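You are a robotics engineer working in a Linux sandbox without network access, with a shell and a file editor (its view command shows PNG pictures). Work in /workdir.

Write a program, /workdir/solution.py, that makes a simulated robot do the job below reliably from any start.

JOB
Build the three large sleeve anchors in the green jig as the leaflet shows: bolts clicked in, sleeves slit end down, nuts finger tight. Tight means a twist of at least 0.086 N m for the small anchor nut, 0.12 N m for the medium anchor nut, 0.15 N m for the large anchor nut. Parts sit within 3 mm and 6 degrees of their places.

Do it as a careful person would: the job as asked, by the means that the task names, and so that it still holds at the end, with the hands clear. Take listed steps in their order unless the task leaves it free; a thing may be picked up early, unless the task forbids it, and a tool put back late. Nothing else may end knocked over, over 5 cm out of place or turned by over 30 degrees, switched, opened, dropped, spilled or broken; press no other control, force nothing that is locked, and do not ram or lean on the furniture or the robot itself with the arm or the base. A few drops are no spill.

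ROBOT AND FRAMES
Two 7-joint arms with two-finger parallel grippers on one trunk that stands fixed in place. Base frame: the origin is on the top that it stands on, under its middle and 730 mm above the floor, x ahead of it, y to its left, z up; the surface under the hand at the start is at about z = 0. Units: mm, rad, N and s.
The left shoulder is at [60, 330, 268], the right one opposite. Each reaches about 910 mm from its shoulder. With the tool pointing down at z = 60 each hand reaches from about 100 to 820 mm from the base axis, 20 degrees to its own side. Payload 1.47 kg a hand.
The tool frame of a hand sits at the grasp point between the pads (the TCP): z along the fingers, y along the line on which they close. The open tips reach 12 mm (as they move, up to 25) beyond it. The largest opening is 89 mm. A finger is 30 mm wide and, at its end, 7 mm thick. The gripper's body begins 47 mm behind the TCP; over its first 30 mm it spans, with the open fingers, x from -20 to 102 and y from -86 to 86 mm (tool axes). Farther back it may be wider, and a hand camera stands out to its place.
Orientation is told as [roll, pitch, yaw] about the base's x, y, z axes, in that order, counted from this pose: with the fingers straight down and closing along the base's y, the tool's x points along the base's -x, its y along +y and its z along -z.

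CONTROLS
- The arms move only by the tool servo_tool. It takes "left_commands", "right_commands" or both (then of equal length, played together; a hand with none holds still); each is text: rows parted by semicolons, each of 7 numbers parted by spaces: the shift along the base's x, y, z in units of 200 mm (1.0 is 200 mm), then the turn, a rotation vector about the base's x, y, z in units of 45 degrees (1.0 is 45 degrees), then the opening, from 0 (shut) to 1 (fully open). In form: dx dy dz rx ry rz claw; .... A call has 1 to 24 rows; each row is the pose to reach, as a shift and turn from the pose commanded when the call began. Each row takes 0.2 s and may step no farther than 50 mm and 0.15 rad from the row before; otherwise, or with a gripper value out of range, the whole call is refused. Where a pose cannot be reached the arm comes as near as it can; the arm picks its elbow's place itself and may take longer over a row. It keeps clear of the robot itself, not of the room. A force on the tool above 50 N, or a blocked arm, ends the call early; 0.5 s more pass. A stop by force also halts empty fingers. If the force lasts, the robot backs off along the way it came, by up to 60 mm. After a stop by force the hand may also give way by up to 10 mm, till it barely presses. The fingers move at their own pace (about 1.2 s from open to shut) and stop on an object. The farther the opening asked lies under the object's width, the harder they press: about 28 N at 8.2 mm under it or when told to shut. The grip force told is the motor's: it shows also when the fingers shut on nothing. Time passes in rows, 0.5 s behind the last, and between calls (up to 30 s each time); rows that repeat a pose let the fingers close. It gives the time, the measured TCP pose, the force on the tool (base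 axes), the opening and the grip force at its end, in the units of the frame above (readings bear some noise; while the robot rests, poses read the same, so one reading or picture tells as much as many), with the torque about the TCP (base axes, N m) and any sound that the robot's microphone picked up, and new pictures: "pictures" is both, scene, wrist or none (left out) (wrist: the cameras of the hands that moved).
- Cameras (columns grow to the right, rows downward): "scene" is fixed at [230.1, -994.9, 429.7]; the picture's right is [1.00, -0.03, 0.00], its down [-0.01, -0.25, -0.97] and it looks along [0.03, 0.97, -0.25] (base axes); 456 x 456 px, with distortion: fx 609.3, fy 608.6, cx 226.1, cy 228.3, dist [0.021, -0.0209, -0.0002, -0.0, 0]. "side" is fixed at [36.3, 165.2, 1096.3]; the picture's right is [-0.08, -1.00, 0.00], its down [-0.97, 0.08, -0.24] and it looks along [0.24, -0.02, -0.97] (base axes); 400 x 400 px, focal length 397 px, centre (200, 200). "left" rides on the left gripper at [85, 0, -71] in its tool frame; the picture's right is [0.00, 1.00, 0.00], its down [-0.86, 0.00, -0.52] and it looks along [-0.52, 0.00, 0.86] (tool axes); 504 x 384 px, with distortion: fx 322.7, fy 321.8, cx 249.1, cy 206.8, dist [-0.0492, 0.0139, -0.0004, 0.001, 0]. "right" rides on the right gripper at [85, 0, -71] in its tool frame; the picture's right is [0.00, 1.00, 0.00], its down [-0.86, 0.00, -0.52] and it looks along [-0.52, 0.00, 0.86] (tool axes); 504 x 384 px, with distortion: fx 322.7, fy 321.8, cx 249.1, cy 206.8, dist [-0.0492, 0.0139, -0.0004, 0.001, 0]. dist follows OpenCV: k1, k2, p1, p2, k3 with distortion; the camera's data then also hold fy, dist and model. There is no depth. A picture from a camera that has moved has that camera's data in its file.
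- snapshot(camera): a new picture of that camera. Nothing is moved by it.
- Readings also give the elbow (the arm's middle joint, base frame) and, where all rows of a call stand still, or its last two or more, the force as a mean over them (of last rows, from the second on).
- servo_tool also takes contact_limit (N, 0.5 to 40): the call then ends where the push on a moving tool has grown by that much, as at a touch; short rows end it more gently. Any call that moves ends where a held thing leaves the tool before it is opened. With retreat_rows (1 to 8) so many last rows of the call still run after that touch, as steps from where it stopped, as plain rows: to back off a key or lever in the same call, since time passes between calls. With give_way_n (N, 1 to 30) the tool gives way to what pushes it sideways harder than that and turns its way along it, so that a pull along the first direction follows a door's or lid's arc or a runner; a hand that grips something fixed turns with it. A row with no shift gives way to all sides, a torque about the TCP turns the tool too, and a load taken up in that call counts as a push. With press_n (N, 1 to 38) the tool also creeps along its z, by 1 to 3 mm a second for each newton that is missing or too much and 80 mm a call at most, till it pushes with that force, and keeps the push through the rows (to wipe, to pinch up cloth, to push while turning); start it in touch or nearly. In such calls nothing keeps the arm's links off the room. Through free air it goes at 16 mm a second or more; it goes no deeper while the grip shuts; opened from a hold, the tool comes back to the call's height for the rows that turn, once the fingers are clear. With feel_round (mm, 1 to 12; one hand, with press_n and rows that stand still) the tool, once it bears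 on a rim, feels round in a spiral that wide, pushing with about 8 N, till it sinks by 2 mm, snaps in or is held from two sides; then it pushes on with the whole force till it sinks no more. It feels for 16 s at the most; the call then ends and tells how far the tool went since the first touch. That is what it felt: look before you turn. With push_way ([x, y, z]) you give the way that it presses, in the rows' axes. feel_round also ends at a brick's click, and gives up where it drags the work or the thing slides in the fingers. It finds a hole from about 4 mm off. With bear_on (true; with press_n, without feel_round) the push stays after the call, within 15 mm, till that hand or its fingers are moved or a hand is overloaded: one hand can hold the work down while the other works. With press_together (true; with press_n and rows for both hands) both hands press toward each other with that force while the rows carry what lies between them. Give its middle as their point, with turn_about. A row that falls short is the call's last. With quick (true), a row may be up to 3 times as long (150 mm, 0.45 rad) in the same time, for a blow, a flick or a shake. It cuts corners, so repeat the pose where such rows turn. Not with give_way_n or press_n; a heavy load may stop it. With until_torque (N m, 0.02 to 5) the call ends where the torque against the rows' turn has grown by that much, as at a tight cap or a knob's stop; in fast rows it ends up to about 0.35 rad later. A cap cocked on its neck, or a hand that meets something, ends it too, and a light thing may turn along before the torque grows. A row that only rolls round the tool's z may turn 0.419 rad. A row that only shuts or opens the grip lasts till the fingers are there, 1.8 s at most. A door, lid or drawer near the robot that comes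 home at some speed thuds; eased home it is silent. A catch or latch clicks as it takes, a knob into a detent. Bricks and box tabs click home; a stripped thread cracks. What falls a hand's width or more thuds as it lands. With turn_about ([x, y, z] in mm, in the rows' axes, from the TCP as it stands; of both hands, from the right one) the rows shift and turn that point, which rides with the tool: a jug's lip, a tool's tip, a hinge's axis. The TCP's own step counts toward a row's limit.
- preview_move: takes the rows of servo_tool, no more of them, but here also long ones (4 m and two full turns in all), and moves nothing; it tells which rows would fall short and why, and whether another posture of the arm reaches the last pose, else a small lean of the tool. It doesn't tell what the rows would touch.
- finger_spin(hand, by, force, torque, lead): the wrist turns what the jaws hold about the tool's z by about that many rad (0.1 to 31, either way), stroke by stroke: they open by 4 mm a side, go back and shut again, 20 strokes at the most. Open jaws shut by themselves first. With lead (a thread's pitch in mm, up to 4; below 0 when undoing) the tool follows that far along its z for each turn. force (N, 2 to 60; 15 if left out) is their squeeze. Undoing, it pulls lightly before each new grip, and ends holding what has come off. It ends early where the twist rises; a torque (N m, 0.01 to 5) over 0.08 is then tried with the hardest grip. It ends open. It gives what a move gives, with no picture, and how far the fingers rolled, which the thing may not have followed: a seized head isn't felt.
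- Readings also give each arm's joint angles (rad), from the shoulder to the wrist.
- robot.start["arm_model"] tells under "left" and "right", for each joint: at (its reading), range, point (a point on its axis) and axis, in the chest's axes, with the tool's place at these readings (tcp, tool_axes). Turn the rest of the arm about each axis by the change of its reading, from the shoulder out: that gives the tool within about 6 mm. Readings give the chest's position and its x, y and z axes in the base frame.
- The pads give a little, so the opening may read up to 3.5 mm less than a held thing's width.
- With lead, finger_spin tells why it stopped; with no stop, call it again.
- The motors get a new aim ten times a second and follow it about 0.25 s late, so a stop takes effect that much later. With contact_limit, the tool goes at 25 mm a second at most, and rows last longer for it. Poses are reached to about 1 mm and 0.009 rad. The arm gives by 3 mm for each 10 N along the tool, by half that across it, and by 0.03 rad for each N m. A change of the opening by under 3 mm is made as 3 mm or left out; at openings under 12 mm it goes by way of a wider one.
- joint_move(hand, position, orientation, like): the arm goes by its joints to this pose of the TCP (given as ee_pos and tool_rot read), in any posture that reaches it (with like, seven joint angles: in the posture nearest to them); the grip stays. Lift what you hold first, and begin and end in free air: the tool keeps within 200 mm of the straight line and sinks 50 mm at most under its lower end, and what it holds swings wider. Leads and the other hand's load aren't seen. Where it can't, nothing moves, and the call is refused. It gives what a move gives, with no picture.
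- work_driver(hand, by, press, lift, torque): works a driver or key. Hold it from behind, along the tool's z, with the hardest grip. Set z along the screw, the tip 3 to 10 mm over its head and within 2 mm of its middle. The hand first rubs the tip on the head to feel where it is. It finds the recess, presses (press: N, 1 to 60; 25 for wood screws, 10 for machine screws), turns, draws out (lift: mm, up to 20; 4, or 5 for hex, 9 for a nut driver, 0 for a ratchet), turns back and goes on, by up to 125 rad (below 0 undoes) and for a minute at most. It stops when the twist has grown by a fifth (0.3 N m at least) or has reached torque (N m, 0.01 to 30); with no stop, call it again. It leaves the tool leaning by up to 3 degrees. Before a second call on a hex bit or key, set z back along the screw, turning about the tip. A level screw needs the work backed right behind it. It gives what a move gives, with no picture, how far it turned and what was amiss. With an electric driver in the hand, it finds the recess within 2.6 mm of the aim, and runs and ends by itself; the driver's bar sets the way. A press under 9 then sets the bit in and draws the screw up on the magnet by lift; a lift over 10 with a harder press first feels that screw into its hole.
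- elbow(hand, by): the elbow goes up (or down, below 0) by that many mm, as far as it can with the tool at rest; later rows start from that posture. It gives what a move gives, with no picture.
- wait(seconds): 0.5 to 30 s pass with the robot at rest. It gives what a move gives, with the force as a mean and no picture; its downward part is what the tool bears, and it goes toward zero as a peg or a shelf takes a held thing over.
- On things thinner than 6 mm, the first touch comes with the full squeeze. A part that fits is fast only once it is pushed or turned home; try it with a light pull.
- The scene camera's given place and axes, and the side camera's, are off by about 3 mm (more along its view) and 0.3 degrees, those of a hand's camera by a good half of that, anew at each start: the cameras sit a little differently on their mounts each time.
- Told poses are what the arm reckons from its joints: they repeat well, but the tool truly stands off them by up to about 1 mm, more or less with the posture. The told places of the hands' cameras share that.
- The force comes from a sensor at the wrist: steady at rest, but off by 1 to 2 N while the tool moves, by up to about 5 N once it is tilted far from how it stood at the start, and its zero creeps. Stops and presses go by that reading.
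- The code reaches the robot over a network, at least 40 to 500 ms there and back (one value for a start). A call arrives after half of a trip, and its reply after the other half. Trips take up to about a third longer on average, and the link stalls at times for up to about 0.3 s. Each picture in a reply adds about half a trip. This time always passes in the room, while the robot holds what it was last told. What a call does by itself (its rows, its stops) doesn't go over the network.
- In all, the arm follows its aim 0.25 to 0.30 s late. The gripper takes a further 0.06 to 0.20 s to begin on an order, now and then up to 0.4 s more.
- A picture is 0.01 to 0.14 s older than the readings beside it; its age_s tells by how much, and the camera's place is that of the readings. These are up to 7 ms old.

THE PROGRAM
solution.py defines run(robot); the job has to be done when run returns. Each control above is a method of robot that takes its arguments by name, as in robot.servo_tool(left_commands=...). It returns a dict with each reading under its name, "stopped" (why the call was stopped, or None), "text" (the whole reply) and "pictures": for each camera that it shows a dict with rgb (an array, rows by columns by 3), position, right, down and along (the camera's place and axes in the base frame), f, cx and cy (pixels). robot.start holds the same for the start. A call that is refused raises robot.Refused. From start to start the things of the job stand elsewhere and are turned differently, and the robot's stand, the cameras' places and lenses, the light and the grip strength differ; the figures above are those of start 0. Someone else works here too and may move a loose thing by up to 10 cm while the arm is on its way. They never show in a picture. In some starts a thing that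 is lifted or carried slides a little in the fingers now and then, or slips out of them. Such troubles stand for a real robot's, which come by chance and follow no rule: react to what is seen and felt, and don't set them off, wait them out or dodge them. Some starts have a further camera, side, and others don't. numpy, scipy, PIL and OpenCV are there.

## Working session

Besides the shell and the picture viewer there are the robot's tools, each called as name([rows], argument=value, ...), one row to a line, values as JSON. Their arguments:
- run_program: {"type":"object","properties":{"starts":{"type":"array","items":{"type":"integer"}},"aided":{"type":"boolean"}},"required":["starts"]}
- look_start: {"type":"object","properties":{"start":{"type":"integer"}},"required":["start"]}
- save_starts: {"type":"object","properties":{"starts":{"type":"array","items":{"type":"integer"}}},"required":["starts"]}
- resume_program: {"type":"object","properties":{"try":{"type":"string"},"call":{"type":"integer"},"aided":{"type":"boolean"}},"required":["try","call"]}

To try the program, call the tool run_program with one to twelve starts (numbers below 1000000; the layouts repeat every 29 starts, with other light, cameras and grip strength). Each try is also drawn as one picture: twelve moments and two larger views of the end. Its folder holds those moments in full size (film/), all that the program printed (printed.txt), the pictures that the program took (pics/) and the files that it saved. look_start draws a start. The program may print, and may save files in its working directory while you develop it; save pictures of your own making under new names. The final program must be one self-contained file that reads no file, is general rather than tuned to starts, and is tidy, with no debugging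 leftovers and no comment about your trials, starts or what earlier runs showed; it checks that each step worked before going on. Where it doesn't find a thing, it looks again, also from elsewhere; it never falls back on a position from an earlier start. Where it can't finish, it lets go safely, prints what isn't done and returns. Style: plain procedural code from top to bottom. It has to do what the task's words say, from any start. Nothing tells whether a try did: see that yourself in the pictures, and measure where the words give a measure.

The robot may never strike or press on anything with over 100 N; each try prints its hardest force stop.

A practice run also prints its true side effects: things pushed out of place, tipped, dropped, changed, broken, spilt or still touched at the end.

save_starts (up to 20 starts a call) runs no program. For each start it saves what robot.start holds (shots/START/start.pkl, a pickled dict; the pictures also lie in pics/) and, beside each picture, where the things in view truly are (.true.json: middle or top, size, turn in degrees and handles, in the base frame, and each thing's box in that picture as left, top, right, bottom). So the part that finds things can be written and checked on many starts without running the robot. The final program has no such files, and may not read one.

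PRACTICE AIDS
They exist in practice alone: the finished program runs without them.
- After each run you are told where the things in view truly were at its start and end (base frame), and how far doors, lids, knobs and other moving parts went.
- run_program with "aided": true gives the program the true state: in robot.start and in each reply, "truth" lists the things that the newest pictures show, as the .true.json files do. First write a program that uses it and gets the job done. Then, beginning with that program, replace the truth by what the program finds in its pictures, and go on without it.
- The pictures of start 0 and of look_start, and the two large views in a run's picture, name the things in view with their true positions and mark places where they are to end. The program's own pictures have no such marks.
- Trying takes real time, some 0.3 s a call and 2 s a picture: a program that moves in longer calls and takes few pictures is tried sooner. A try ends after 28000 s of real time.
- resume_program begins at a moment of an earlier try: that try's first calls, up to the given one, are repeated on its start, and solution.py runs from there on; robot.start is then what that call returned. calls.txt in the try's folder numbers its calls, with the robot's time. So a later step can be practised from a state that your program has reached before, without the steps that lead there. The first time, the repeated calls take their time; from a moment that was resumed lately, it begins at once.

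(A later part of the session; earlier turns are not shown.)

```bash
cd /workdir && wc -l p/0*.py hooks.py && cat p/01_head.py p/02_geom.py p/03_motion.py
```

```text
   52 p/01_head.py
  183 p/02_geom.py
  215 p/03_motion.py
  138 p/04_vision.py
  214 p/05_search.py
   56 p/06_survey.py
  302 p/07_grip.py
  195 p/08_build.py
   42 hooks.py
 1397 total
"""Build three sleeve anchors in the green jig: bolts, then sleeves, washers and nuts.

Things are found by matching their outlines to the edges in the hand cameras' pictures.
A thing is a dict with its name, its shape, the middle of its foot (p) and its axes (R).
Units are mm, rad and N, in the base frame.
"""
import cv2
import numpy as np
from scipy.optimize import least_squares
from scipy.spatial.transform import Rotation

HANDS = ("left", "right")
KINDS = ("bolt", "sleeve", "washer", "nut")
SIZES = ("large", "medium", "small")
FIXTURES = ("stand", "shoulder", "room", "leaflet")
UP = np.array([0.0, 0.0, 1.0])
FINGERS_DOWN = np.diag([-1.0, 1.0, -1.0])
FULL_OPENING = 89.0
SIDE = {"left": 1, "right": -1}
SHOULDER = {"left": np.array([60.0, 330.0, 268.0]), "right": np.array([60.0, -330.0, 268.0])}

THREAD = {"small": 12.0, "medium": 16.0, "large": 20.0}
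PITCH = {"small": 1.75, "medium": 2.0, "large": 2.5}
CONE = {"small": 17.0, "medium": 21.0, "large": 26.0}
WIDTH = {"bolt": THREAD,
         "sleeve": {"small": 16.0, "medium": 20.0, "large": 25.0},
         "washer": {"small": 24.0, "medium": 30.0, "large": 37.0},
         "nut": {"small": 19.0, "medium": 24.0, "large": 30.0}}
HEIGHT = {"bolt": {"small": 90.0, "medium": 105.0, "large": 120.0},
          "sleeve": {"small": 58.0, "medium": 70.0, "large": 82.0},
          "washer": {"small": 3.0, "medium": 3.0, "large": 3.0},
          "nut": {"small": 10.0, "medium": 13.0, "large": 16.0}}
SEAT_PLACE = {"small": 85.0, "medium": 0.0, "large": -85.0}
SEAT_WIDTH = {"small": 33.5, "medium": 37.5, "large": 43.0}
ROW_PLACE = {"small": 1, "medium": -1, "large": 0}
ROW_STEP = {"bolt": 55.0, "washer": 66.0}
ROW_SIDE = 35.0
PLATE_TOP, SEAT_TOP, BOARD_TOP, RACK_TOP = 14.0, 30.0, 9.0, 29.0
SURE = {"bolt": 0.55, "sleeve": 0.6, "washer": 0.75, "nut": 0.68}
LIKELY = {"bolt": 0.35, "sleeve": 0.35, "washer": 0.45, "nut": 0.4}
CLOSE = {"bolt": 0.3, "sleeve": 0.4, "washer": 0.45, "nut": 0.4}
SEATED = {"bolt": 0.4, "sleeve": 0.45, "washer": 0.5, "nut": 0.5}
TWIST = {"small": 0.15, "medium": 0.2, "large": 0.25}
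CONE_HEIGHT = 18.0
SPARE = 14.0
MOST_STRETCH = 660.0
PITCHES = (0, 0.15, -0.15, 0.3, -0.3, 0.5, -0.5, 0.65, -0.65, 0.78, -0.78, 1.1, -1.1, 1.57, -1.57, 2.35, -2.35)
SWEEPS = ((300.0, 270.0, 0.0, 0.0), (260.0, 250.0, 70.0, 0.4), (340.0, 300.0, 35.0, -0.4), (220.0, 330.0, -35.0, 0.8))

state = {}


# ---------------------------------------------------------------- geometry

def turn(vector):
    return Rotation.from_rotvec(vector).as_matrix()


def turn_vector(matrix):
    return Rotation.from_matrix(matrix).as_rotvec()


def wrap(angle, middle=0.0):
    return (angle - middle + np.pi) % (2 * np.pi) - np.pi + middle


def heading(vector):
    return np.arctan2(vector[1], vector[0])


def level(angle):
    """The level unit vector with this heading."""
    return np.array([np.cos(angle), np.sin(angle), 0.0])


def swing_between(a, b):
    """The shortest turn that takes the unit vector a to b."""
    axis = np.cross(a, b)
    return axis / max(np.linalg.norm(axis), 1e-9) * np.arctan2(np.linalg.norm(axis), a @ b)


def angle_between(a, b):
    return np.arccos(np.clip(a @ b, -1, 1))


def attitude(yaw, lean=(0, 0, 0)):
    """The axes of a tool that points down at this yaw and is then leant."""
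    return turn(lean) @ turn(yaw * UP) @ FINGERS_DOWN


def yaw_and_lean(R):
    lean = swing_between(-UP, R[:, 2])
    return heading((turn(-lean) @ R @ FINGERS_DOWN)[:, 0]), lean


def box(x0, x1, y0, y1, z0, z1):
    return "prism", np.array([[x0, y0], [x1, y0], [x1, y1], [x0, y1]], float), z0, z1


def rod(x, y, width, z0, z1, bore=0.0):
    return "round", np.array([x, y, width / 2, width / 2, bore / 2]), z0, z1


def part_shape(kind, size):
    """Solids in the part's own frame; z runs from its foot to its top."""
    width, height, thread = WIDTH[kind][size], HEIGHT[kind][size], THREAD[size]
    if kind == "bolt":
        cone = "round", np.array([0, 0, CONE[size] / 2, width / 2 + 1.5, 0]), 0.0, CONE_HEIGHT
        return [cone, ("round", np.array([0, 0, 0.49 * width, 0.45 * width, 0]), CONE_HEIGHT, height)]
    if kind == "nut":
        corners = np.array([level(a)[:2] for a in np.radians(np.arange(30, 390, 60))]) * width / np.sqrt(3)
        return [("prism", corners, 0.03 * width, height - 0.03 * width), rod(0, 0, 0, 0, height, thread + 0.6)]
    return [rod(0, 0, width, 0, height, thread + 1)]


def jig_shape():
    return [box(-32, 32, -120, 120, 0, PLATE_TOP)] + [
        rod(0, SEAT_PLACE[size], SEAT_WIDTH[size], PLATE_TOP, SEAT_TOP, CONE[size] + 4) for size in SIZES]


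def board_shape(kind):
    """The board that holds the bolts in a rack, or the one that holds the washers on pegs."""
    places = [(ROW_PLACE[size] * ROW_STEP[kind], THREAD[size]) for size in SIZES]
    if kind == "washer":
        return [box(-105, 105, -70, 70, 0, BOARD_TOP)] + [rod(x, ROW_SIDE, width, 20, 22) for x, width in places]
    return [box(-95, 95, -70, 70, 0, BOARD_TOP), box(-79, 79, 13, 57, BOARD_TOP, RACK_TOP)] + [
        rod(x, -ROW_SIDE, width - 3, BOARD_TOP, RACK_TOP) for x, width in places]


def make_thing(name, shape, p=(0, 0, 0), yaw=0.0):
    return {"name": name, "shape": shape, "p": np.array(p, float), "R": turn(yaw * UP)}


def make_part(kind, size, p=(0, 0, 0), yaw=0.0):
    return dict(make_thing(f"{size} {kind}", part_shape(kind, size), p, yaw), kind=kind, size=size,
                width=WIDTH[kind][size], height=HEIGHT[kind][size])


def middle(thing):
    return thing["p"] + thing["R"][:, 2] * thing.get("height", 0) / 2


def in_frame(thing, p, R):
    """The thing as seen from a frame with this origin and these axes."""
    return dict(thing, p=(thing["p"] - p) @ R, R=R.T @ thing["R"])


def out_of_frame(thing, p, R):
    return dict(thing, p=p + R @ thing["p"], R=R @ thing["R"])


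def segment(a, b, spacing):
    """Points along a straight edge, with the edge's direction at each."""
    length = np.linalg.norm(b - a)
    count = int(np.clip(length / spacing, 2, 24))
    along = (np.arange(count)[:, None] + 0.5) / count
    return np.hstack([a + (b - a) * along, np.tile((b - a) / length, (count, 1))])


def prism_edges(corners, z0, z1, eye):
    edges = []
    sides = np.roll(corners, -1, 0) - corners
    facing = sides[:, 1] * (eye[0] - corners[:, 0]) > sides[:, 0] * (eye[1] - corners[:, 1])
    for i, (corner, side) in enumerate(zip(corners, sides)):
        for z, open_end in ((z0, eye[2] < z0), (z1, eye[2] > z1)):
            if open_end or facing[i]:
                edges.append(segment(np.append(corner, z), np.append(corner + side, z), 2.5))
        if facing[i] != facing[i - 1]:
            edges.append(segment(np.append(corner, z0), np.append(corner, z1), 4.0))
    return edges


def round_edges(numbers, z0, z1, eye):
    x, y, r0, r1, bore = numbers
    angles = np.arange(28) * np.pi / 14
    out = np.stack([np.cos(angles), np.sin(angles), 0 * angles], 1)
    around = np.cross(UP, out)
    sight = eye[:2] - (x, y)
    edges = []
    for z, other, radius, open_end in ((z0, z1, r0, eye[2] < z0), (z1, z0, r1, eye[2] > z1)):
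        if radius:
            rim = np.hstack([(x, y, z) + radius * out, around])
            edges.append(rim[open_end | (out[:, :2] @ sight > radius)])
        if bore:
            rim = np.hstack([(x, y, z) + bore * out, around])
            through = bore * out[:, :2] + (sight - bore * out[:, :2]) * (other - z) / (eye[2] - z + 1e-9)
            edges.append(rim[open_end | (np.hypot(*through.T) < bore) & (abs(eye[2] - z) > z1 - z0)])
    if r0 and np.hypot(*sight) > 1.5 * r0:
        for sign in (-1, 1):
            side = level(heading(sight) + sign * np.arccos(r1 / np.hypot(*sight)))
            edges.append(segment((x, y, z0) + r0 * side, (x, y, z1) + r1 * side, 4.0))
    return edges


def outline(thing, eye):
    """Points on the edges that a camera at eye sees of a thing, and the edges' directions."""
    p, R = thing["p"], thing["R"]
    eye, edges = (eye - p) @ R, []
    for form, numbers, z0, z1 in thing["shape"]:
        edges += (prism_edges if form == "prism" else round_edges)(numbers, z0, z1, eye)
    edges = np.vstack(edges)
    if thing.get("kind") == "bolt":
        edges = edges[(abs(edges[:, 2] - CONE_HEIGHT) > 0.1) | (edges[:, :2] @ eye[:2] > 0) & (np.hypot(*edges[:, :2].T) > thing["width"] / 2)]
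    edges = edges[edges[:, 2] >= thing.get("hidden_below", -1e9)]
    return p + edges[:, :3] @ R.T, edges[:, 3:] @ R.T


def distance_to(thing, points):
    """How far points lie outside a thing (below 0 inside it)."""
    local = (points - thing["p"]) @ thing["R"]
    nearest = np.full(local.shape[:-1], np.inf)
    for form, numbers, z0, z1 in thing["shape"]:
        if form == "prism":
            sides = np.roll(numbers, -1, 0) - numbers
            normals = sides[:, ::-1] * (1, -1) / np.hypot(*sides.T)[:, None]
            across = (local[..., :2] @ normals.T - (numbers * normals).sum(1)).max(-1)
        else:
            across = np.hypot(local[..., 0] - numbers[0], local[..., 1] - numbers[1]) - numbers[2]
        along = np.maximum(z0 - local[..., 2], local[..., 2] - z1)
        outside = np.hypot(np.maximum(across, 0), np.maximum(along, 0))
        nearest = np.minimum(nearest, outside + np.minimum(np.maximum(across, along), 0))
    return nearest


def leaflet_at(p, yaw):
    """The leaflet's sloping face; p is the middle of its foot."""
    leaflet = make_thing("leaflet", [box(-210, 210, 0, 305, -2, 0)], p, yaw)
    return dict(leaflet, R=leaflet["R"] @ turn([np.radians(60), 0, 0]))


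def tip_reach(opening):
    """How far the fingertips stand beyond the tool's centre point."""
    return np.interp(opening, [0, 8, 22, 36, 53, 89], [24.5, 25.2, 25.4, 24.6, 22.5, 12.8])


# ---------------------------------------------------------------- the arms

def act(control, **arguments):
    """Call a control and keep its readings."""
    state["reply"] = getattr(state["robot"], control)(**arguments)
    state["clicked"] |= any(line.startswith("heard") and ("snap" in line or "click" in line)
                            for line in state["reply"]["text"].splitlines())
    return state["reply"]


def reading(hand, name):
    return np.array(state["reply"][f"{hand}_{name}"], float)


def tool_pose(hand):
    return reading(hand, "ee_pos"), Rotation.from_euler("xyz", reading(hand, "tool_rot")).as_matrix() @ FINGERS_DOWN


def opening_of(hand):
    return float(reading(hand, "grip_width"))


def rows_for(hand, poses):
    p0, R0 = tool_pose(hand)
    claw = state["opening"][hand] / FULL_OPENING
    rows = [[*(p - p0) / 200, *turn_vector(R @ R0.T) / (np.pi / 4), claw] for p, R in poses]
    return {f"{hand}_commands": "; ".join(" ".join(f"{value:.5f}" for value in row) for row in rows)}


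def straight(start, end, step=44.0):
    (p0, R0), (p1, R1) = start, end
    twist = turn_vector(R1 @ R0.T)
    count = int(np.ceil(max(np.linalg.norm(p1 - p0) / step, np.linalg.norm(twist) / 0.12, 1)))
    return [(p0 + (p1 - p0) * k / count, turn(twist * k / count) @ R0) for k in range(1, count + 1)]


def go_straight(hand, p, R=None, step=44.0, **options):
    """Move the tool along a line; tell whether it arrived without a stop."""
    start = tool_pose(hand)
    poses = straight(start, (p, start[1] if R is None else R), step)
    for first in range(0, len(poses), 24):
        batch = poses[first:first + 24]
        if act("servo_tool", **rows_for(hand, batch), **options)["stopped"]:
            return False
        if np.linalg.norm(tool_pose(hand)[0] - batch[-1][0]) > 12:
            return False
    return True


def set_opening(hand, opening):
    """Open or shut the fingers, and tell the width that they came to."""
    state["opening"][hand] = float(np.clip(opening, 0, FULL_OPENING))
    act("servo_tool", **rows_for(hand, [tool_pose(hand)]))
    return opening_of(hand)


def arm_pose(hand, joints):
    """The tool's place and axes at these joint angles, and each joint's place and axis."""
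    model = state["arms"][hand]
    R, shift, points, axes = np.eye(3), state["chest"], [], []
    turns = turn(np.array(model["axis"]) * (joints - model["at"])[:, None])
    for joint_turn, point, axis in zip(turns, model["point"], model["axis"]):
        points.append(R @ point + shift)
        axes.append(R @ axis)
        R = R @ joint_turn
        shift = points[-1] - R @ point
    return R @ model["tcp"] + shift, R @ np.transpose(model["tool_axes"]), np.array(points), np.array(axes)


def posture(hand, p, R):
    """Joint angles for this pose of the tool with the elbow straight up, or None if it is out of reach."""
    wrist = p - 247 * R[:, 2] - SHOULDER[hand]
    roll = wrap(yaw_and_lean(R)[0] - heading(wrist) - np.pi)
    if np.linalg.norm(wrist) > 720 or np.hypot(*wrist[:2]) < 110:
        return None
    joints = np.array([-SIDE[hand] * heading(wrist), 0, 0, 1.9, 0, 1.3, SIDE[hand] * roll])
    used = [0, 1, 3, 4, 5, 6]
    low, high = np.transpose(state["arms"][hand]["range"])
    for _ in range(20):
        at, axes_at, points, axes = arm_pose(hand, joints)
        error = np.append(p - at, 300 * turn_vector(R @ axes_at.T))
        if np.linalg.norm(error) < 0.5:
            spare = np.array([0.1, 0.05, 0.1, 0.02, 0.1, 0.1, 0.15])
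            return joints if np.all((low + spare < joints) & (joints < high - spare)) and joints[3] > 0.45 else None
        rates = np.hstack([np.cross(axes, at - points), 300 * axes])[used].T
        step = np.linalg.solve(rates.T @ rates + 30 * np.eye(6), rates.T @ error)
        joints[used] += step * min(1, 0.5 / abs(step).max())
    return None


def go_by_joints(hand, p, R, joints):
    orientation = Rotation.from_matrix(R @ FINGERS_DOWN).as_euler("xyz")
    try:
        reply = act("joint_move", hand=hand, position=p.tolist(), orientation=orientation.tolist(), like=joints.tolist())
    except state["robot"].Refused:
        return False
    return not reply["stopped"] and np.linalg.norm(tool_pose(hand)[0] - p) < 5


# ---------------------------------------------------------------- keeping clear

def finger_boxes(opening):
    """Boxes round the fingers and their links, in the tool frame."""
    gap, tip = opening / 2, tip_reach(opening)
    steps = ((15, 7.5, tip - 22, tip), (15, 14, tip - 48, tip - 22), (18, 41, -77, tip - 48))
    return [box(-half, half, *sorted((side * gap, side * (gap + thick))), z0, z1)
            for half, thick, z0, z1 in steps for side in (-1, 1)]


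def skin(solid, spacing):
    """Points all over a box."""
    _, corners, z0, z1 = solid
    low, high = np.append(corners[0], z0), np.append(corners[2], z1)
    lines = [np.linspace(a, b, int((b - a) / spacing) + 2) for a, b in zip(low, high)]
    points = np.stack(np.meshgrid(*lines), -1).reshape(-1, 3)
    return points[((points == low) | (points == high)).any(1)]


def hand_points(opening, held=None):
    """Points on the hand, its camera, the wrist and what it holds, in the tool frame."""
    fingers = finger_boxes(opening)
    body = [box(-26, 26, -45, 45, -80, -45), box(-58, 38, -52, 52, -160, -78), box(-48, 48, -48, 48, -290, -160),
            box(64, 106, -20, 20, -100, -55), box(35, 85, -10, 10, -150, -90)]
    points = [skin(solid, spacing) for solid, spacing in zip(fingers + body, [8] * 4 + [11] * 4 + [24, 11, 16])]
    if held:
        half = held["width"] / 2
        points.append(held["p"] + skin(box(-half, half, -half, half, 0, held["height"]), 15) @ held["R"].T)
    return np.vstack(points)


def stand():
    """The robot's mast and the feet of its arms."""
    mast = [rod(0, 0, 104, 0, 90), box(-100, 72, -32, 32, 80, 110), box(-100, 18, -20, 20, 100, 700)]
    return make_thing("stand", mast + [rod(60, y, width, 0, top) for y in (330, -330) for width, top in ((128, 12), (96, 300))])


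def surroundings(hand):
    """What a hand has to keep clear of: the robot itself, the room and all known things."""
    other_shoulder = make_thing("shoulder", [box(-30, 115, *sorted((-SIDE[hand] * 205, -SIDE[hand] * 385)), 210, 560)])
    return [stand(), other_shoulder, state["room"], *state["things"].values()]


def room_round(jig_y):
    """The walls at the bench's left end and back, and the other job at its right end."""
    return make_thing("room", [box(-900, 900, jig_y + 600, 2000, 0, 2000), box(730, 2000, -2000, 2000, 0, 2000),
                               box(200, 900, -2000, jig_y - 660, 0, 280)])


def gaps(points, things):
    """How near these points come to each of the things."""
    return np.array([distance_to(thing, points).min() for thing in things])


def elbow_is_free(hand, joints):
    points = arm_pose(hand, joints)[2]
    leaflet = [thing for thing in state["things"].values() if thing["name"] == "leaflet"]
    return gaps(points[3:4], [state["room"]])[0] > 110 and gaps(points[4:7], [state["room"], *leaflet]).min() > 65


def usable_posture(hand, p, R):
    joints = posture(hand, p, R)
    return joints if joints is not None and elbow_is_free(hand, joints) else None


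def travel(hand, p, R):
    """Take the tool through free air to this pose, going up and over things where that is needed."""
    things, points = surroundings(hand), hand_points(opening_of(hand), state["held"])
    goal = usable_posture(hand, p, R)
    if goal is None:
        return False
    start = (*tool_pose(hand), reading(hand, "joint angles"))

    def room_at(joints):
        at, axes = arm_pose(hand, joints)[:2]
        body = at + points @ axes.T
        return np.append(gaps(body, things), body[:, 2].min() - 80)

    wanted = np.minimum(18, np.minimum(room_at(start[2]), room_at(goal)) - 3)

    def is_free(a, b):
        steps = np.linspace(a[2], b[2], int(abs(a[2] - b[2]).max() / 0.15 + np.linalg.norm(a[0] - b[0]) / 30) + 3)[1:-1]
        return all((room_at(joints) >= wanted).all() and elbow_is_free(hand, joints) for joints in steps)

    def ways_out(end):
        ways = [(0, [])]
        for rise in (40, 100, 180, 280):
            for pull in (0, 0.4):
                raised = end[0] + rise * UP + pull * (SHOULDER[hand] + (330, 0, 0) - end[0]) * (1, 1, 0)
                joints = usable_posture(hand, raised, end[1])
                if joints is not None and is_free(end, (raised, end[1], joints)):
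                    ways.append((rise + 150 * pull, [(raised, end[1], joints)]))
        return ways

    end = (p, R, goal)
    if is_free(start, end):
        return go_by_joints(hand, *end)
    ups, downs = ways_out(start), ways_out(end)
    for _, up, down in sorted(((a + b, up, down) for a, up in ups for b, down in downs), key=lambda way: way[0]):
        if is_free((up or [start])[0], (down or [end])[0]):
            return all(go_by_joints(hand, *stop) for stop in up + down + [end])
    return False


def park(hand):
    """Hold a hand high over its own shoulder's side, clear of the work and of the other arm."""
    return travel(hand, SHOULDER[hand] + (400, 0, 450), attitude(np.pi, (0, -1, 0)))


def take_turn(hand):
    """Only one arm works at a time."""
    if state["active"] not in (None, hand) and not park(state["active"]):
        raise RuntimeError(f"the {state['active']} arm cannot get out of the way")
    state["active"] = hand
```

```bash
cd /workdir && cat p/07_grip.py
```

```text
# ---------------------------------------------------------------- choosing poses

def hindrance(hand, p, R, points, rise, near=()):
    """A cost for how close the tool comes to things as it is lowered onto this pose; infinite if it cannot be."""
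    body = p + points @ R.T
    if body[:, 2].min() < 0.7 or any(usable_posture(hand, p + z * UP, R) is None for z in (0, rise)):
        return np.inf
    sweep = np.vstack([body[body[:, 2] < 160] + z * UP for z in np.linspace(0, rise, 4)] + [body[::3], body[::3] + rise * UP])
    cost = 0.0
    for thing in surroundings(hand):
        least, ample = (0.7, 0) if thing["name"] in near else (8, 35) if thing["name"] in FIXTURES else (3, 14)
        gap = distance_to(thing, sweep).min()
        if gap < least:
            return np.inf
        cost += 0.3 * max(ample - gap, 0)
    return cost


def best_pose(choices, points, rise, near=()):
    """Of choices (cost, hand, place, axes), the one that is cheapest with its hindrance; None if none will do."""
    best, least = None, np.inf
    for cost, hand, p, R in sorted(choices, key=lambda choice: choice[0]):
        if cost >= least:
            break
        cost += hindrance(hand, p, R, points, rise, near)
        if cost < least:
            best, least = (hand, p, R), cost
    return best


def strain(hand, p, R):
    """A cost for stretching or cramping an arm, and for rolling its wrist towards the end of its range."""
    wrist = (p - 247 * R[:, 2] - SHOULDER[hand])[:2]
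    roll = wrap(yaw_and_lean(R)[0] - heading(wrist) - np.pi)
    reach = np.linalg.norm(wrist)
    return 0.3 * abs(roll) + max(reach - 500, 0) / 60 + max(200 - reach, 0) / 40


def is_flat(part):
    return part["kind"] in ("washer", "nut")


def top_of(part):
    rise = abs(part["R"][2, 2])
    return middle(part)[2] + rise * part["height"] / 2 + np.sqrt(max(1 - rise ** 2, 0)) * part["width"] / 2


def goes_on_at_once(part, pitch):
    """Can a part be built in if the fingers lie at this angle to its axis?"""
    return abs(pitch) < (0.06 if part["kind"] == "nut" else 0.55)


def grips(part, hand):
    """The ways in which a hand might take a part, as choices for best_pose."""
    axis, height = part["R"][:, 2], part["height"]
    spot, bites = middle(part), {"washer": (7, 4, 0.7), "nut": (height / 2 - 2, 0.7)}.get(part["kind"], (16, 10, 7, 4, 1.5))
    if not is_flat(part) and abs(axis[2]) > 0.7:
        spot = spot + np.sign(axis[2]) * axis * (height / 2 - 16)
    seat = seat_place(state["things"]["jig"], part["size"])
    stretch = np.linalg.norm((seat - SHOULDER[hand])[:2])
    choices = []
    for spin in range(0, 360, 15):
        closing = part["R"] @ level(np.radians(spin))
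        askew = abs((spin + 30) % 60 - 30) if part["kind"] == "nut" else 0
        for pitch in PITCHES:
            along = turn(closing * pitch) @ -axis
            lean = angle_between(along, -UP)
            if lean > 0.9 or askew > 20:
                continue
            R = np.column_stack([np.cross(closing, along), closing, along])
            set_downs = 4 if abs(pitch) > 0.8 else int(stretch > MOST_STRETCH or not goes_on_at_once(part, pitch))
            cost = 8 * set_downs + 5 * min(abs(pitch), 1) + 3 * lean + askew / 3 + max(stretch - 450, 0) / 60
            cost += strain(hand, spot, R) + 0.7 * (hand != state["active"])
            cost += sum(4 for other, axes in state["failed"] if other == hand and np.linalg.norm(turn_vector(R @ axes.T)) < 0.6)
            for rank, bite in enumerate(bites):
                for offset in (0, -9, 9):
                    p = spot - R @ (offset, 0, tip_reach(part["width"]) - bite)
                    choices.append((cost + 1.5 * rank + abs(offset) / 3, hand, p, R))
    return choices


def choose_grip(part, hands):
    points = np.vstack([hand_points(part["width"] + SPARE), hand_points(part["width"] + 4)[:150]])
    choices = [choice for hand in hands for choice in grips(part, hand)]
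    return best_pose(choices, points, 70, (part["name"], "jig", "bolt board", "washer board"))


def is_handy(part):
    """Is there a grip that gets this part on towards its place?"""
    grip = choose_grip(part, HANDS)
    return grip is not None and angle_between(-grip[2][:, 2], part["R"][:, 2]) < (0.1 if part["R"][2, 2] > 0.9 else 0.8)


def placings(hand, goal):
    """The poses of the tool that bring the held part to its goal, turned any way round the upright."""
    held, centre = state["held"], middle(goal)
    choices = []
    for yaw in np.radians(range(0, 360, 15)):
        R = turn(yaw * UP) @ goal["R"] @ held["R"].T
        p = centre - R @ middle(held)
        choices.append((strain(hand, p, R), hand, p, R))
    return choices


def free_spots(size):
    """Places on the bare bench that the hands reach well, the nearest to a seat first."""
    seat = seat_place(state["things"]["jig"], size) * (1, 1, 0)
    spots = np.array([[x, seat[1] + y, 5.0] for x in range(150, 460, 20) for y in range(-400, 401, 20)])
    room = np.min([distance_to(thing, spots) for thing in surroundings("left")], axis=0)
    cramp = np.min([np.linalg.norm((spots - SHOULDER[hand])[:, :2], axis=1) for hand in HANDS], axis=0)
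    costs = np.linalg.norm(spots - seat, axis=1) + 8 * np.maximum(75 - room, 0) + 5 * np.maximum(240 - cramp, 0)
    return [spots[i] * (1, 1, 0) for i in np.argsort(costs) if room[i] > 45][:120:3]


# ---------------------------------------------------------------- looking closely

def side_look(hand, centre, top, other_side):
    """A close view of a point from another side than this heading, in a list; none if there is no room."""
    choices = []
    for angle in other_side + np.radians(range(45, 316, 30)):
        for back in (0, 50, 100):
            p = centre * (1, 1, 0) + back * level(angle) + (top + 60 + back / 2) * UP
            choices.append((back / 25 + 2 * np.cos(angle - other_side), hand, p, attitude(angle - np.pi)))
    pose = best_pose(choices, hand_points(opening_of(hand), state["held"]), 0)
    return [look(hand)] if pose and travel(*pose) else []


def slit_lead(sleeve, views):
    """Above 0 if dark lines run along the foot of a sleeve, below 0 if along its top."""
    leads = []
    for view in views:
        facing = heading((view["eye"] - sleeve["p"]) @ sleeve["R"])
        ring = np.array([level(facing + angle) for angle in np.linspace(-1.2, 1.2, 49)]) * sleeve["width"] / 2
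        grey = np.log(view["rgb"].mean(2, dtype=np.float32) + 20)
        ends = []
        for heights in (np.linspace(0.05, 0.35, 15), np.linspace(0.65, 0.95, 15)):
            points = sleeve["p"] + (ring + heights[:, None, None] * sleeve["height"] * UP) @ sleeve["R"].T
            strip = pick(grey, project(view, points))
            ends.append(np.median(np.minimum(strip[:, :-8], strip[:, 8:]) - strip[:, 4:-4], axis=0).max())
        leads.append(ends[0] - ends[1])
    return np.mean(leads)


def turned_over(part):
    return moved_by(part, np.append(np.zeros(3), part["R"][:, 0] * np.pi))


def refit(part, views):
    """The part as close views show it, or None if it is not there."""
    if abs(part["R"][2, 2]) > 0.998:
        part = dict(part, R=turn(swing_between(part["R"][:, 2], np.sign(part["R"][2, 2]) * UP)) @ part["R"])
        spins = np.radians([0, 20, 40] if part["kind"] == "nut" else [0])
        guesses = [best_shift(dict(part, R=turn(spin * UP) @ part["R"]), views, 6) for spin in spins]
        part = max((fit_upright(guess, views, 1.0) for guess in guesses), key=lambda guess: guess["score"])
    else:
        part = fit_thoroughly(part, views)
    if min(part["score"], match(part, views[-1:], np.zeros((1, 6)))[0] + 0.1) < CLOSE[part["kind"]]:
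        return None
    if part["kind"] == "sleeve" and slit_lead(part, views) < 0 or is_flat(part) and part["R"][2, 2] < 0:
        return turned_over(part)
    return part


def holds(hand):
    return abs(opening_of(hand) + 0.5 - state["held"]["width"]) < 2.5


def check_hold(hand):
    """Tell whether the part is still between the fingers, and note how it lies there if it has slid."""
    held, (p, R) = state["held"], tool_pose(hand)
    if not holds(hand):
        state["held"] = None
        return False
    views, part = [look(hand)], out_of_frame(held, p, R)
    span = max(held["width"], held["height"])
    lever = middle(part) - (p + R[:, 2] * min(middle(held)[2], 15))
    ways = np.array([[0, 0, -1, 0, 0, 0], np.append(np.cross(R[:, 1], lever), R[:, 1]) / span, [*R[:, 1], 0, 0, 0]])
    steps = np.mgrid[-2:20:0.5, -0.4 * span:0.4 * span:0.5, 0:1].reshape(3, -1).T
    scores = match(part, views, steps @ ways, masked=False)
    unmoved = scores[abs(steps).max(1) < 1.1].max()
    note("hold", held["name"], steps[scores.argmax()][:2], unmoved, scores.max(), slit_lead(part, views) if held["kind"] == "sleeve" else "")
    if scores.max() > unmoved + 0.12:
        state["held"] = in_frame(moved_by(part, steps[scores.argmax()] @ ways), p, R)
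    return True


# ---------------------------------------------------------------- taking and putting down

def lower(hand, z, limit, step=2.0):
    """Lower the tool to this height, or till it touches with this force; tell whether it got there."""
    return go_straight(hand, tool_pose(hand)[0] * (1, 1, 0) + z * UP, step=step, contact_limit=limit)


def lift(hand, by):
    return go_straight(hand, tool_pose(hand)[0] + by * UP, step=12.0)


def sink(hand, p, R, heights, limit=4.0):
    """Lower the tool to each of these heights over a pose, trimming its aim each time; tell whether nothing was touched."""
    return all(go_straight(hand, p + z * UP, R, step=np.clip((tool_pose(hand)[0][2] - p[2] - z) / 5, 1, 4), contact_limit=limit)
               for z in heights)


def let_go(hand, rise):
    """Open the fingers and take the hand up; tell where the part is left."""
    part = out_of_frame(state["held"], *tool_pose(hand))
    set_opening(hand, part["width"] + SPARE)
    state["held"] = None
    lift(hand, rise)
    return part


def hover_over(part, p, R):
    """Where the tool waits, clear of a part, before it goes down to this pose."""
    lowest = (p + hand_points(part["width"] + SPARE) @ R.T)[:, 2].min()
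    return p + (top_of(part) + 25 - lowest) * UP


def look_closely(hand, name, p, R):
    """Look at a part from the side and from above a grip. Tell whether it is there; if not, it counts as lost."""
    part = state["things"][name]
    set_opening(hand, part["width"] + SPARE)
    views = side_look(hand, middle(part), top_of(part), heading(R[:, 0]))
    if not travel(hand, hover_over(part, p, R), R):
        state["failed"].append((hand, R))
        return False
    state["close views"] = views = views + [look(hand)]
    seen = refit(state["things"].pop(name), views)
    note("refit", name, part["p"], *((seen["p"], seen["R"][2, 2], seen["score"]) if seen else ["LOST"]))
    if seen:
        state["things"][name] = seen
    return seen is not None


def pick_up(name):
    """Take a loose part and lift it. Tell the hand that took it, or None."""
    things = state["things"]
    grip = choose_grip(things[name], HANDS)
    if grip is None:
        note("NO GRIP", things[name]["p"], things[name]["R"][:, 2])
        del things[name]
        return None
    hand = grip[0]
    take_turn(hand)
    grip = look_closely(hand, name, *grip[1:]) and choose_grip(things[name], [hand])
    if not grip:
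        return None
    (_, p, R), part = grip, things[name]
    note("grip", hand, p, *yaw_and_lean(R))
    above = hover_over(part, p, R)
    if np.linalg.norm(turn_vector(R @ tool_pose(hand)[1].T)) < 0.3 or travel(hand, above, R):
        go_straight(hand, above - 10 * UP, R, step=10.0)
        sink(hand, p, R, (15, 7, 0))
        if tool_pose(hand)[0][2] < p[2] + 2.5 and abs(set_opening(hand, 0) + 0.5 - part["width"]) < 2.5:
            state["held"] = squared_up(in_frame(things.pop(name), *tool_pose(hand)))
            lift(hand, 60)
            return hand
        note("MISSED", tool_pose(hand)[0] - p, opening_of(hand))
        set_opening(hand, part["width"] + SPARE)
        go_straight(hand, above, R)
    state["failed"].append((hand, R))
    return None


def squared_up(held):
    """How a part lies in the tool's frame once the fingers have centred it and turned its sides to their faces."""
    axis = held["R"][:, 2] * (1, 0, 1)
    axis /= np.linalg.norm(axis)
    R = np.column_stack([(0, 1, 0), np.cross(axis, (0, 1, 0)), axis])
    return dict(held, R=R, p=middle(held) * (1, 0, 1) - axis * held["height"] / 2, hidden_below=-1.0)


def parking_poses(hand):
    """Poses of the tool that put the held part on the bare bench: upright if the grip allows it, else lying."""
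    held = state["held"]
    points = hand_points(held["width"] + SPARE)
    hanging = out_of_frame(held, np.zeros(3), FINGERS_DOWN)
    up, half = hanging["R"][:, 2], held["height"] / 2
    if angle_between(up, UP) > 0.95:
        up, half = np.cross(up, (0, 1, 0)) * np.sign(up[0]), held["width"] / 2
    resting = moved_by(hanging, np.append(half * UP - middle(hanging), swing_between(up, UP)))
    for spot in free_spots(held["size"]):
        for _, _, p, R in sorted(placings(hand, dict(resting, p=resting["p"] + spot))[::2], key=lambda choice: choice[0]):
            raised = p + max(1 - (p + points @ R.T)[:, 2].min(), 0) * UP
            if hindrance(hand, raised, R, points, 60) < 1 and is_handy(out_of_frame(held, p, R)):
                yield raised, R


def set_down(hand):
    """Put the held part down where it can be taken again with a better grip."""
    name = state["held"]["name"]
    state["failed"] = []
    for p, R in parking_poses(hand):
        if travel(hand, p + 30 * UP, R) or not holds(hand):
            note("set down", p, *yaw_and_lean(R))
            if check_hold(hand):
                lower(hand, p[2] + 6, 3.0, 4.0) and lower(hand, p[2] - 8, 2.5, 0.7)
                state["things"][name] = let_go(hand, 70)
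            return
    raise RuntimeError(f"there is no place to put the {name} down")
```

```bash
cd /workdir && cat p/08_build.py hooks.py mk.sh ed.py
```

```text
# ---------------------------------------------------------------- building

def final_place(kind, size, hand):
    """A part as it is to sit in the jig, as this arm reckons it."""
    foot = PLATE_TOP + sum([CONE_HEIGHT, HEIGHT["sleeve"][size], HEIGHT["washer"][size]][:KINDS.index(kind)])
    return make_part(kind, size, seat_place(state["jig"][hand], size) + foot * UP)


def push_to_click(hand, p, R, most):
    """Push down over this pose in small steps till something clicks, gives way, or the push has grown to this force."""
    rest, start = reading(hand, "contact_force")[2], tool_pose(hand)[0][2]
    for _ in range(14):
        missing, z = most - (reading(hand, "contact_force")[2] - rest), tool_pose(hand)[0][2]
        if state["clicked"] or missing < 2 or z < start - 5:
            break
        go_straight(hand, p * (1, 1, 0) + (z - min(0.25 * missing, 2.0)) * UP, R, step=0.7, contact_limit=30.0)
    note("push", state["clicked"], most - missing, z - start)


def press_bolt(hand, size):
    """Press a bolt that stands in its seat home with the shut fingertips."""
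    bolt = final_place("bolt", size, hand)
    p = bolt["p"] + (bolt["height"] + tip_reach(0)) * UP
    set_opening(hand, 0)
    choices = [(strain(hand, p, attitude(yaw)), hand, p + 15 * UP, attitude(yaw)) for yaw in np.arange(12) * np.pi / 6]
    pose = best_pose(choices, hand_points(0), 20)
    if not (pose and travel(*pose)):
        raise RuntimeError(f"the {size} bolt cannot be pressed home")
    sink(hand, p, pose[2], (8, -3), 3.0)
    note("top", tool_pose(hand)[0] - p)
    push_to_click(hand, p, pose[2], 42.0)
    lift(hand, 30)


def enter(hand, p, R, entry):
    """Bring the held part past the rim or end that lies this high above its place, feeling for the way if it catches."""
    for _ in range(2):
        if lower(hand, p[2] + entry - 8, 3.0, 1.0) or not holds(hand):
            return True
        note("caught", tool_pose(hand)[0] - p - entry * UP)
        act("servo_tool", **rows_for(hand, [tool_pose(hand)] * 2), press_n=8.0, feel_round=4.0, push_way=[0, 0, -1])
        note("felt", tool_pose(hand)[0] - p - entry * UP)
        if tool_pose(hand)[0][2] < p[2] + entry - 7 or not holds(hand):
            return True
        go_straight(hand, p + (entry + 6) * UP, R, step=5.0)
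    return False


def slide_home(hand, z):
    """Lower the held part till it rests at about this height of the tool, yielding sideways where it binds."""
    for _ in range(4):
        if not holds(hand) or tool_pose(hand)[0][2] < z + 5 or lower(hand, z + 4, 6.0, 3.0):
            break
        note("binds", tool_pose(hand)[0][2] - z, reading(hand, "contact_force"))
        go_straight(hand, tool_pose(hand)[0] + 0.15 * reading(hand, "contact_force") * (1, 1, 0) + UP)
    if holds(hand):
        lower(hand, z - 3, 3.0, 1.0)
    note("home", tool_pose(hand)[0][2] - z)


def screw_on(hand, p, entry):
    """Set the held nut on its bolt and spin it down. Tell whether it came tight."""
    size = state["held"]["size"]
    lower(hand, p[2] + entry - 5, 3.0, 0.7)
    note("nut on", tool_pose(hand)[0] - p - entry * UP)
    for _ in range(7 * holds(hand)):
        reply = act("finger_spin", hand=hand, by=12.0, lead=PITCH[size], torque=TWIST[size])
        at, axes = tool_pose(hand)
        note("spun", at - p, reply["stopped"])
        if "twist" in (reply["stopped"] or ""):
            return True
        go_straight(hand, p + max(at[2] - p[2], 1) * UP, attitude(yaw_and_lean(axes)[0]), step=3.0)
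    return False


def sits(hand, goal):
    """Look from two sides whether a part is in its place."""
    top = PLATE_TOP + HEIGHT["bolt"][goal["size"]]
    state["things"][goal["name"]] = goal
    views = [look(hand)] + side_look(hand, goal["p"], top, heading(tool_pose(hand)[1][:, 0]))
    spins = np.radians([0, 20, 40] if goal["kind"] == "nut" else [0])
    seen = max((fit(dict(goal, R=turn(spin * UP)), views, np.diag([1, 1, 1, 0, 0, 0.2 * (goal["kind"] == "nut")]))
                for spin in spins), key=lambda part: part["score"])
    note("sits", goal["name"], seen["p"] - goal["p"], seen["score"])
    if seen["score"] > SEATED[goal["kind"]] and np.linalg.norm(seen["p"] - goal["p"]) < 3:
        return True
    del state["things"][goal["name"]]
    return False


def carry_to(hand, goal, entry):
    """Bring the held part beside its place and check the hold. Tell the tool's final pose, or None if the hold won't do."""
    near = ["jig"] + [f"{goal['size']} {kind}" for kind in KINDS]
    for _ in range(3):
        held = state["held"]
        if not goes_on_at_once(held, angle_between(held["R"][:, 2], -UP)) or held["kind"] == "nut" and abs(middle(held)[0]) > 1.2:
            return None
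        pose = best_pose(placings(hand, goal), hand_points(held["width"] + SPARE), entry + 25, near)
        if pose is None:
            return None
        _, p, R = pose
        if not (travel(hand, p + (entry + 30) * UP - 35 * level(heading(R[:, 0])), R) and check_hold(hand)):
            return None
        if state["held"] is held:
            return p, R
    return None


def build_in(hand):
    """Carry the held part to its place and fit it. Tell whether it sits there."""
    kind, size = state["held"]["kind"], state["held"]["size"]
    goal = final_place(kind, size, hand)
    entry = (SEAT_TOP if kind == "bolt" else PLATE_TOP + HEIGHT["bolt"][size]) - goal["p"][2]
    pose = carry_to(hand, goal, entry)
    if pose is None:
        return False
    p, R = pose
    note("aim", p, *yaw_and_lean(R))
    state["clicked"], tight = False, True
    go_straight(hand, p + (entry + 18) * UP, R, step=12.0) and sink(hand, p, R, entry + np.array([12, 7, 3]))
    if kind == "nut":
        tight = screw_on(hand, p, entry)
    elif holds(hand):
        if not enter(hand, p, R, entry):
            lift(hand, 25)
            return False
        slide_home(hand, p[2])
        if kind == "bolt" and holds(hand):
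            push_to_click(hand, p, R, 30.0)
    let_go(hand, max(p[2] + 60 - tool_pose(hand)[0][2], 30))
    if not (sits(hand, goal) and tight):
        return False
    if kind == "bolt" and not state["clicked"]:
        press_bolt(hand, size)
        return sits(hand, goal)
    return True


def survey(round_number):
    """Look over the whole bench, each time from somewhat other places, and find what lies there."""
    jig, views = state["things"]["jig"], []
    x, z, shift, slant = SWEEPS[round_number % len(SWEEPS)]
    for hand in sorted(HANDS, key=lambda hand: hand != state["active"]):
        own = [] if hand in state["jig"] else learn_camera(hand, jig)
        own += sweep_bench(hand, jig, x, z, shift, slant)
        if hand not in state["jig"] and not calibrate(hand, own, jig):
            raise RuntimeError(f"the {hand} camera does not show the jig's seats")
        views += own
    state["things"]["jig"] = state["jig"]["left"]
    leaflet = find_leaflet(views, jig)
    if leaflet and leaflet["score"] > 0.6:
        state["things"]["leaflet"] = leaflet
    take_stock(views + state.pop("close views", []))
    note("stock", *[f"{name}:{thing.get('score', 0):.2f}" for name, thing in state["things"].items()])
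    state["surveys"] = round_number + 1


def build(name):
    """Get one part into its place, trying again after a miss, a slip or a drop."""
    state["failed"] = []
    for _ in range(10):
        note("==", name)
        if name not in state["things"]:
            survey(state["surveys"])
            continue
        hand = pick_up(name)
        if hand and build_in(hand):
            state["built"].add(name)
            return
        if state["held"] and holds(hand):
            set_down(hand)
        state["held"] = None
    raise RuntimeError(f"the {name} could not be put in its place")


def awkwardness(name):
    """Parts that stand upright go first; that makes room round the others."""
    return round(1 - abs(state["things"][name]["R"][2, 2]), 1) if name in state["things"] else 2


def run(robot):
    begin(robot)
    names = [f"{size} {kind}" for kind in KINDS for size in SIZES]
    try:
        jig = locate_jig()
        state["things"]["jig"], state["room"] = jig, room_round(jig["p"][1])
        survey(0)
        for kind in KINDS:
            for name in sorted((f"{size} {kind}" for size in SIZES), key=awkwardness):
                build(name)
        park(state["active"])
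    except RuntimeError as trouble:
        print(f"Stopped: {trouble}. Not done:", ", ".join(name for name in names if name not in state["built"]))


import pickle, time
_log=open('log.txt','w')
def log(*a):
    _log.write(' '.join(str(np.round(x,2).tolist() if isinstance(x,(np.ndarray,np.floating,float)) else x) for x in a)+'\n'); _log.flush()
_act=act
def act(control,**kw):
    try: r=_act(control,**kw)
    except state['robot'].Refused as e:
        state['calls']=state.get('calls',0)+1; log('  REFUSED',control,kw.get('position'),str(e)[:300]); raise
    h=kw.get('hand') or ('left' if 'left_commands' in kw else 'right' if 'right_commands' in kw else state.get('active') or 'left')
    state['calls']=state.get('calls',0)+1
    ex=[l[:260].split('; the commanded')[0].replace('the force on the tool changed by as much as was asked','touch') for l in r['text'].split('\n') if not l.startswith(("head pan",'left_','right_','chest','t:','left joints','right joints','stops so far','left joint','right joint'))]
    log('  #%d'%state['calls'],control[:6],h[0],{k:(round(v,2) if isinstance(v,float) else v) for k,v in kw.items() if 'commands' not in k and k not in('hand','position','orientation','like')} or '','t',r['t'],r[h+'_ee_pos'],r[h+'_tool_rot'],'F',r[h+'_contact_force'],'T',r[h+'_wrist_torque'],'w',r[h+'_grip_width'],r[h+'_gripper_force'],*ex)
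    return r
def look(hand):
    state['calls']=state.get('calls',0)+1
    r=state['robot'].snapshot(camera=hand); p=r['pictures'][hand]; q=dict(p); q['rgb']=cv2.imencode('.png',p['rgb'])[1]
    state['npic']=state.get('npic',-1)+1
    q.update(tag=state.get('tag'),hand=hand,truth=r.get('truth'),pose=tool_pose(hand),width=float(reading(hand,'grip_width')),joints=state['reply'][hand+'_joint angles'],elbow=state['reply'][hand+'_elbow'],mount=state['mount'][hand])
    with open('pics.pkl','ab') as f: pickle.dump(q,f)
    log('  pic',state['npic'],state.get('tag'))
    v=make_view(p,hand,tool_pose(hand),float(reading(hand,'grip_width'))); v['truth']=r.get('truth'); return v
_travel=travel
def travel(hand,p,R):
    t=time.process_time(); ok=_travel(hand,p,R)
    if not ok: log('  TRAVEL FAILED',hand,p,*yaw_and_lean(R))
    return ok
def note(*a):
    log(*a)
    if a[0]=='==': state['tag']=a[1]
_survey=survey
def survey(n):
    t=state.get('tag'); state['tag']='survey' if n==0 else 'survey%d'%n; _survey(n); state['tag']=t
_locate_jig=locate_jig
def locate_jig():
    state['tag']='high'; return _locate_jig()
_run=run
def run(robot):
    try: _run(robot)
    except Exception:
        import traceback; log(traceback.format_exc()); raise
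    log('END',sorted(state['built']))
cd /workdir; cat p/0*.py hooks.py $1 > solution.py; python3 -m pyflakes solution.py 2>/dev/null | grep -v redefinition; python3 -m py_compile solution.py
def sub(f,a,b):
    f='/workdir/p/'+f if not f.endswith('hooks.py') else '/workdir/'+f
    import glob; f=glob.glob(f+'*')[0]
    s=open(f).read(); assert s.count(a)==1,(f,s.count(a),a); open(f,'w').write(s.replace(a,b))
def func(f,name,new):
    import glob,re; f=glob.glob('/workdir/p/'+f+'*')[0]; s=open(f).read()
    m=re.search(r'^def '+name+r'\(.*?\n\n\n',s,re.S|re.M); assert m,name
    open(f,'w').write(s[:m.start()]+(new.strip('\n')+'\n\n\n' if new.strip() else '')+s[m.end():])
```

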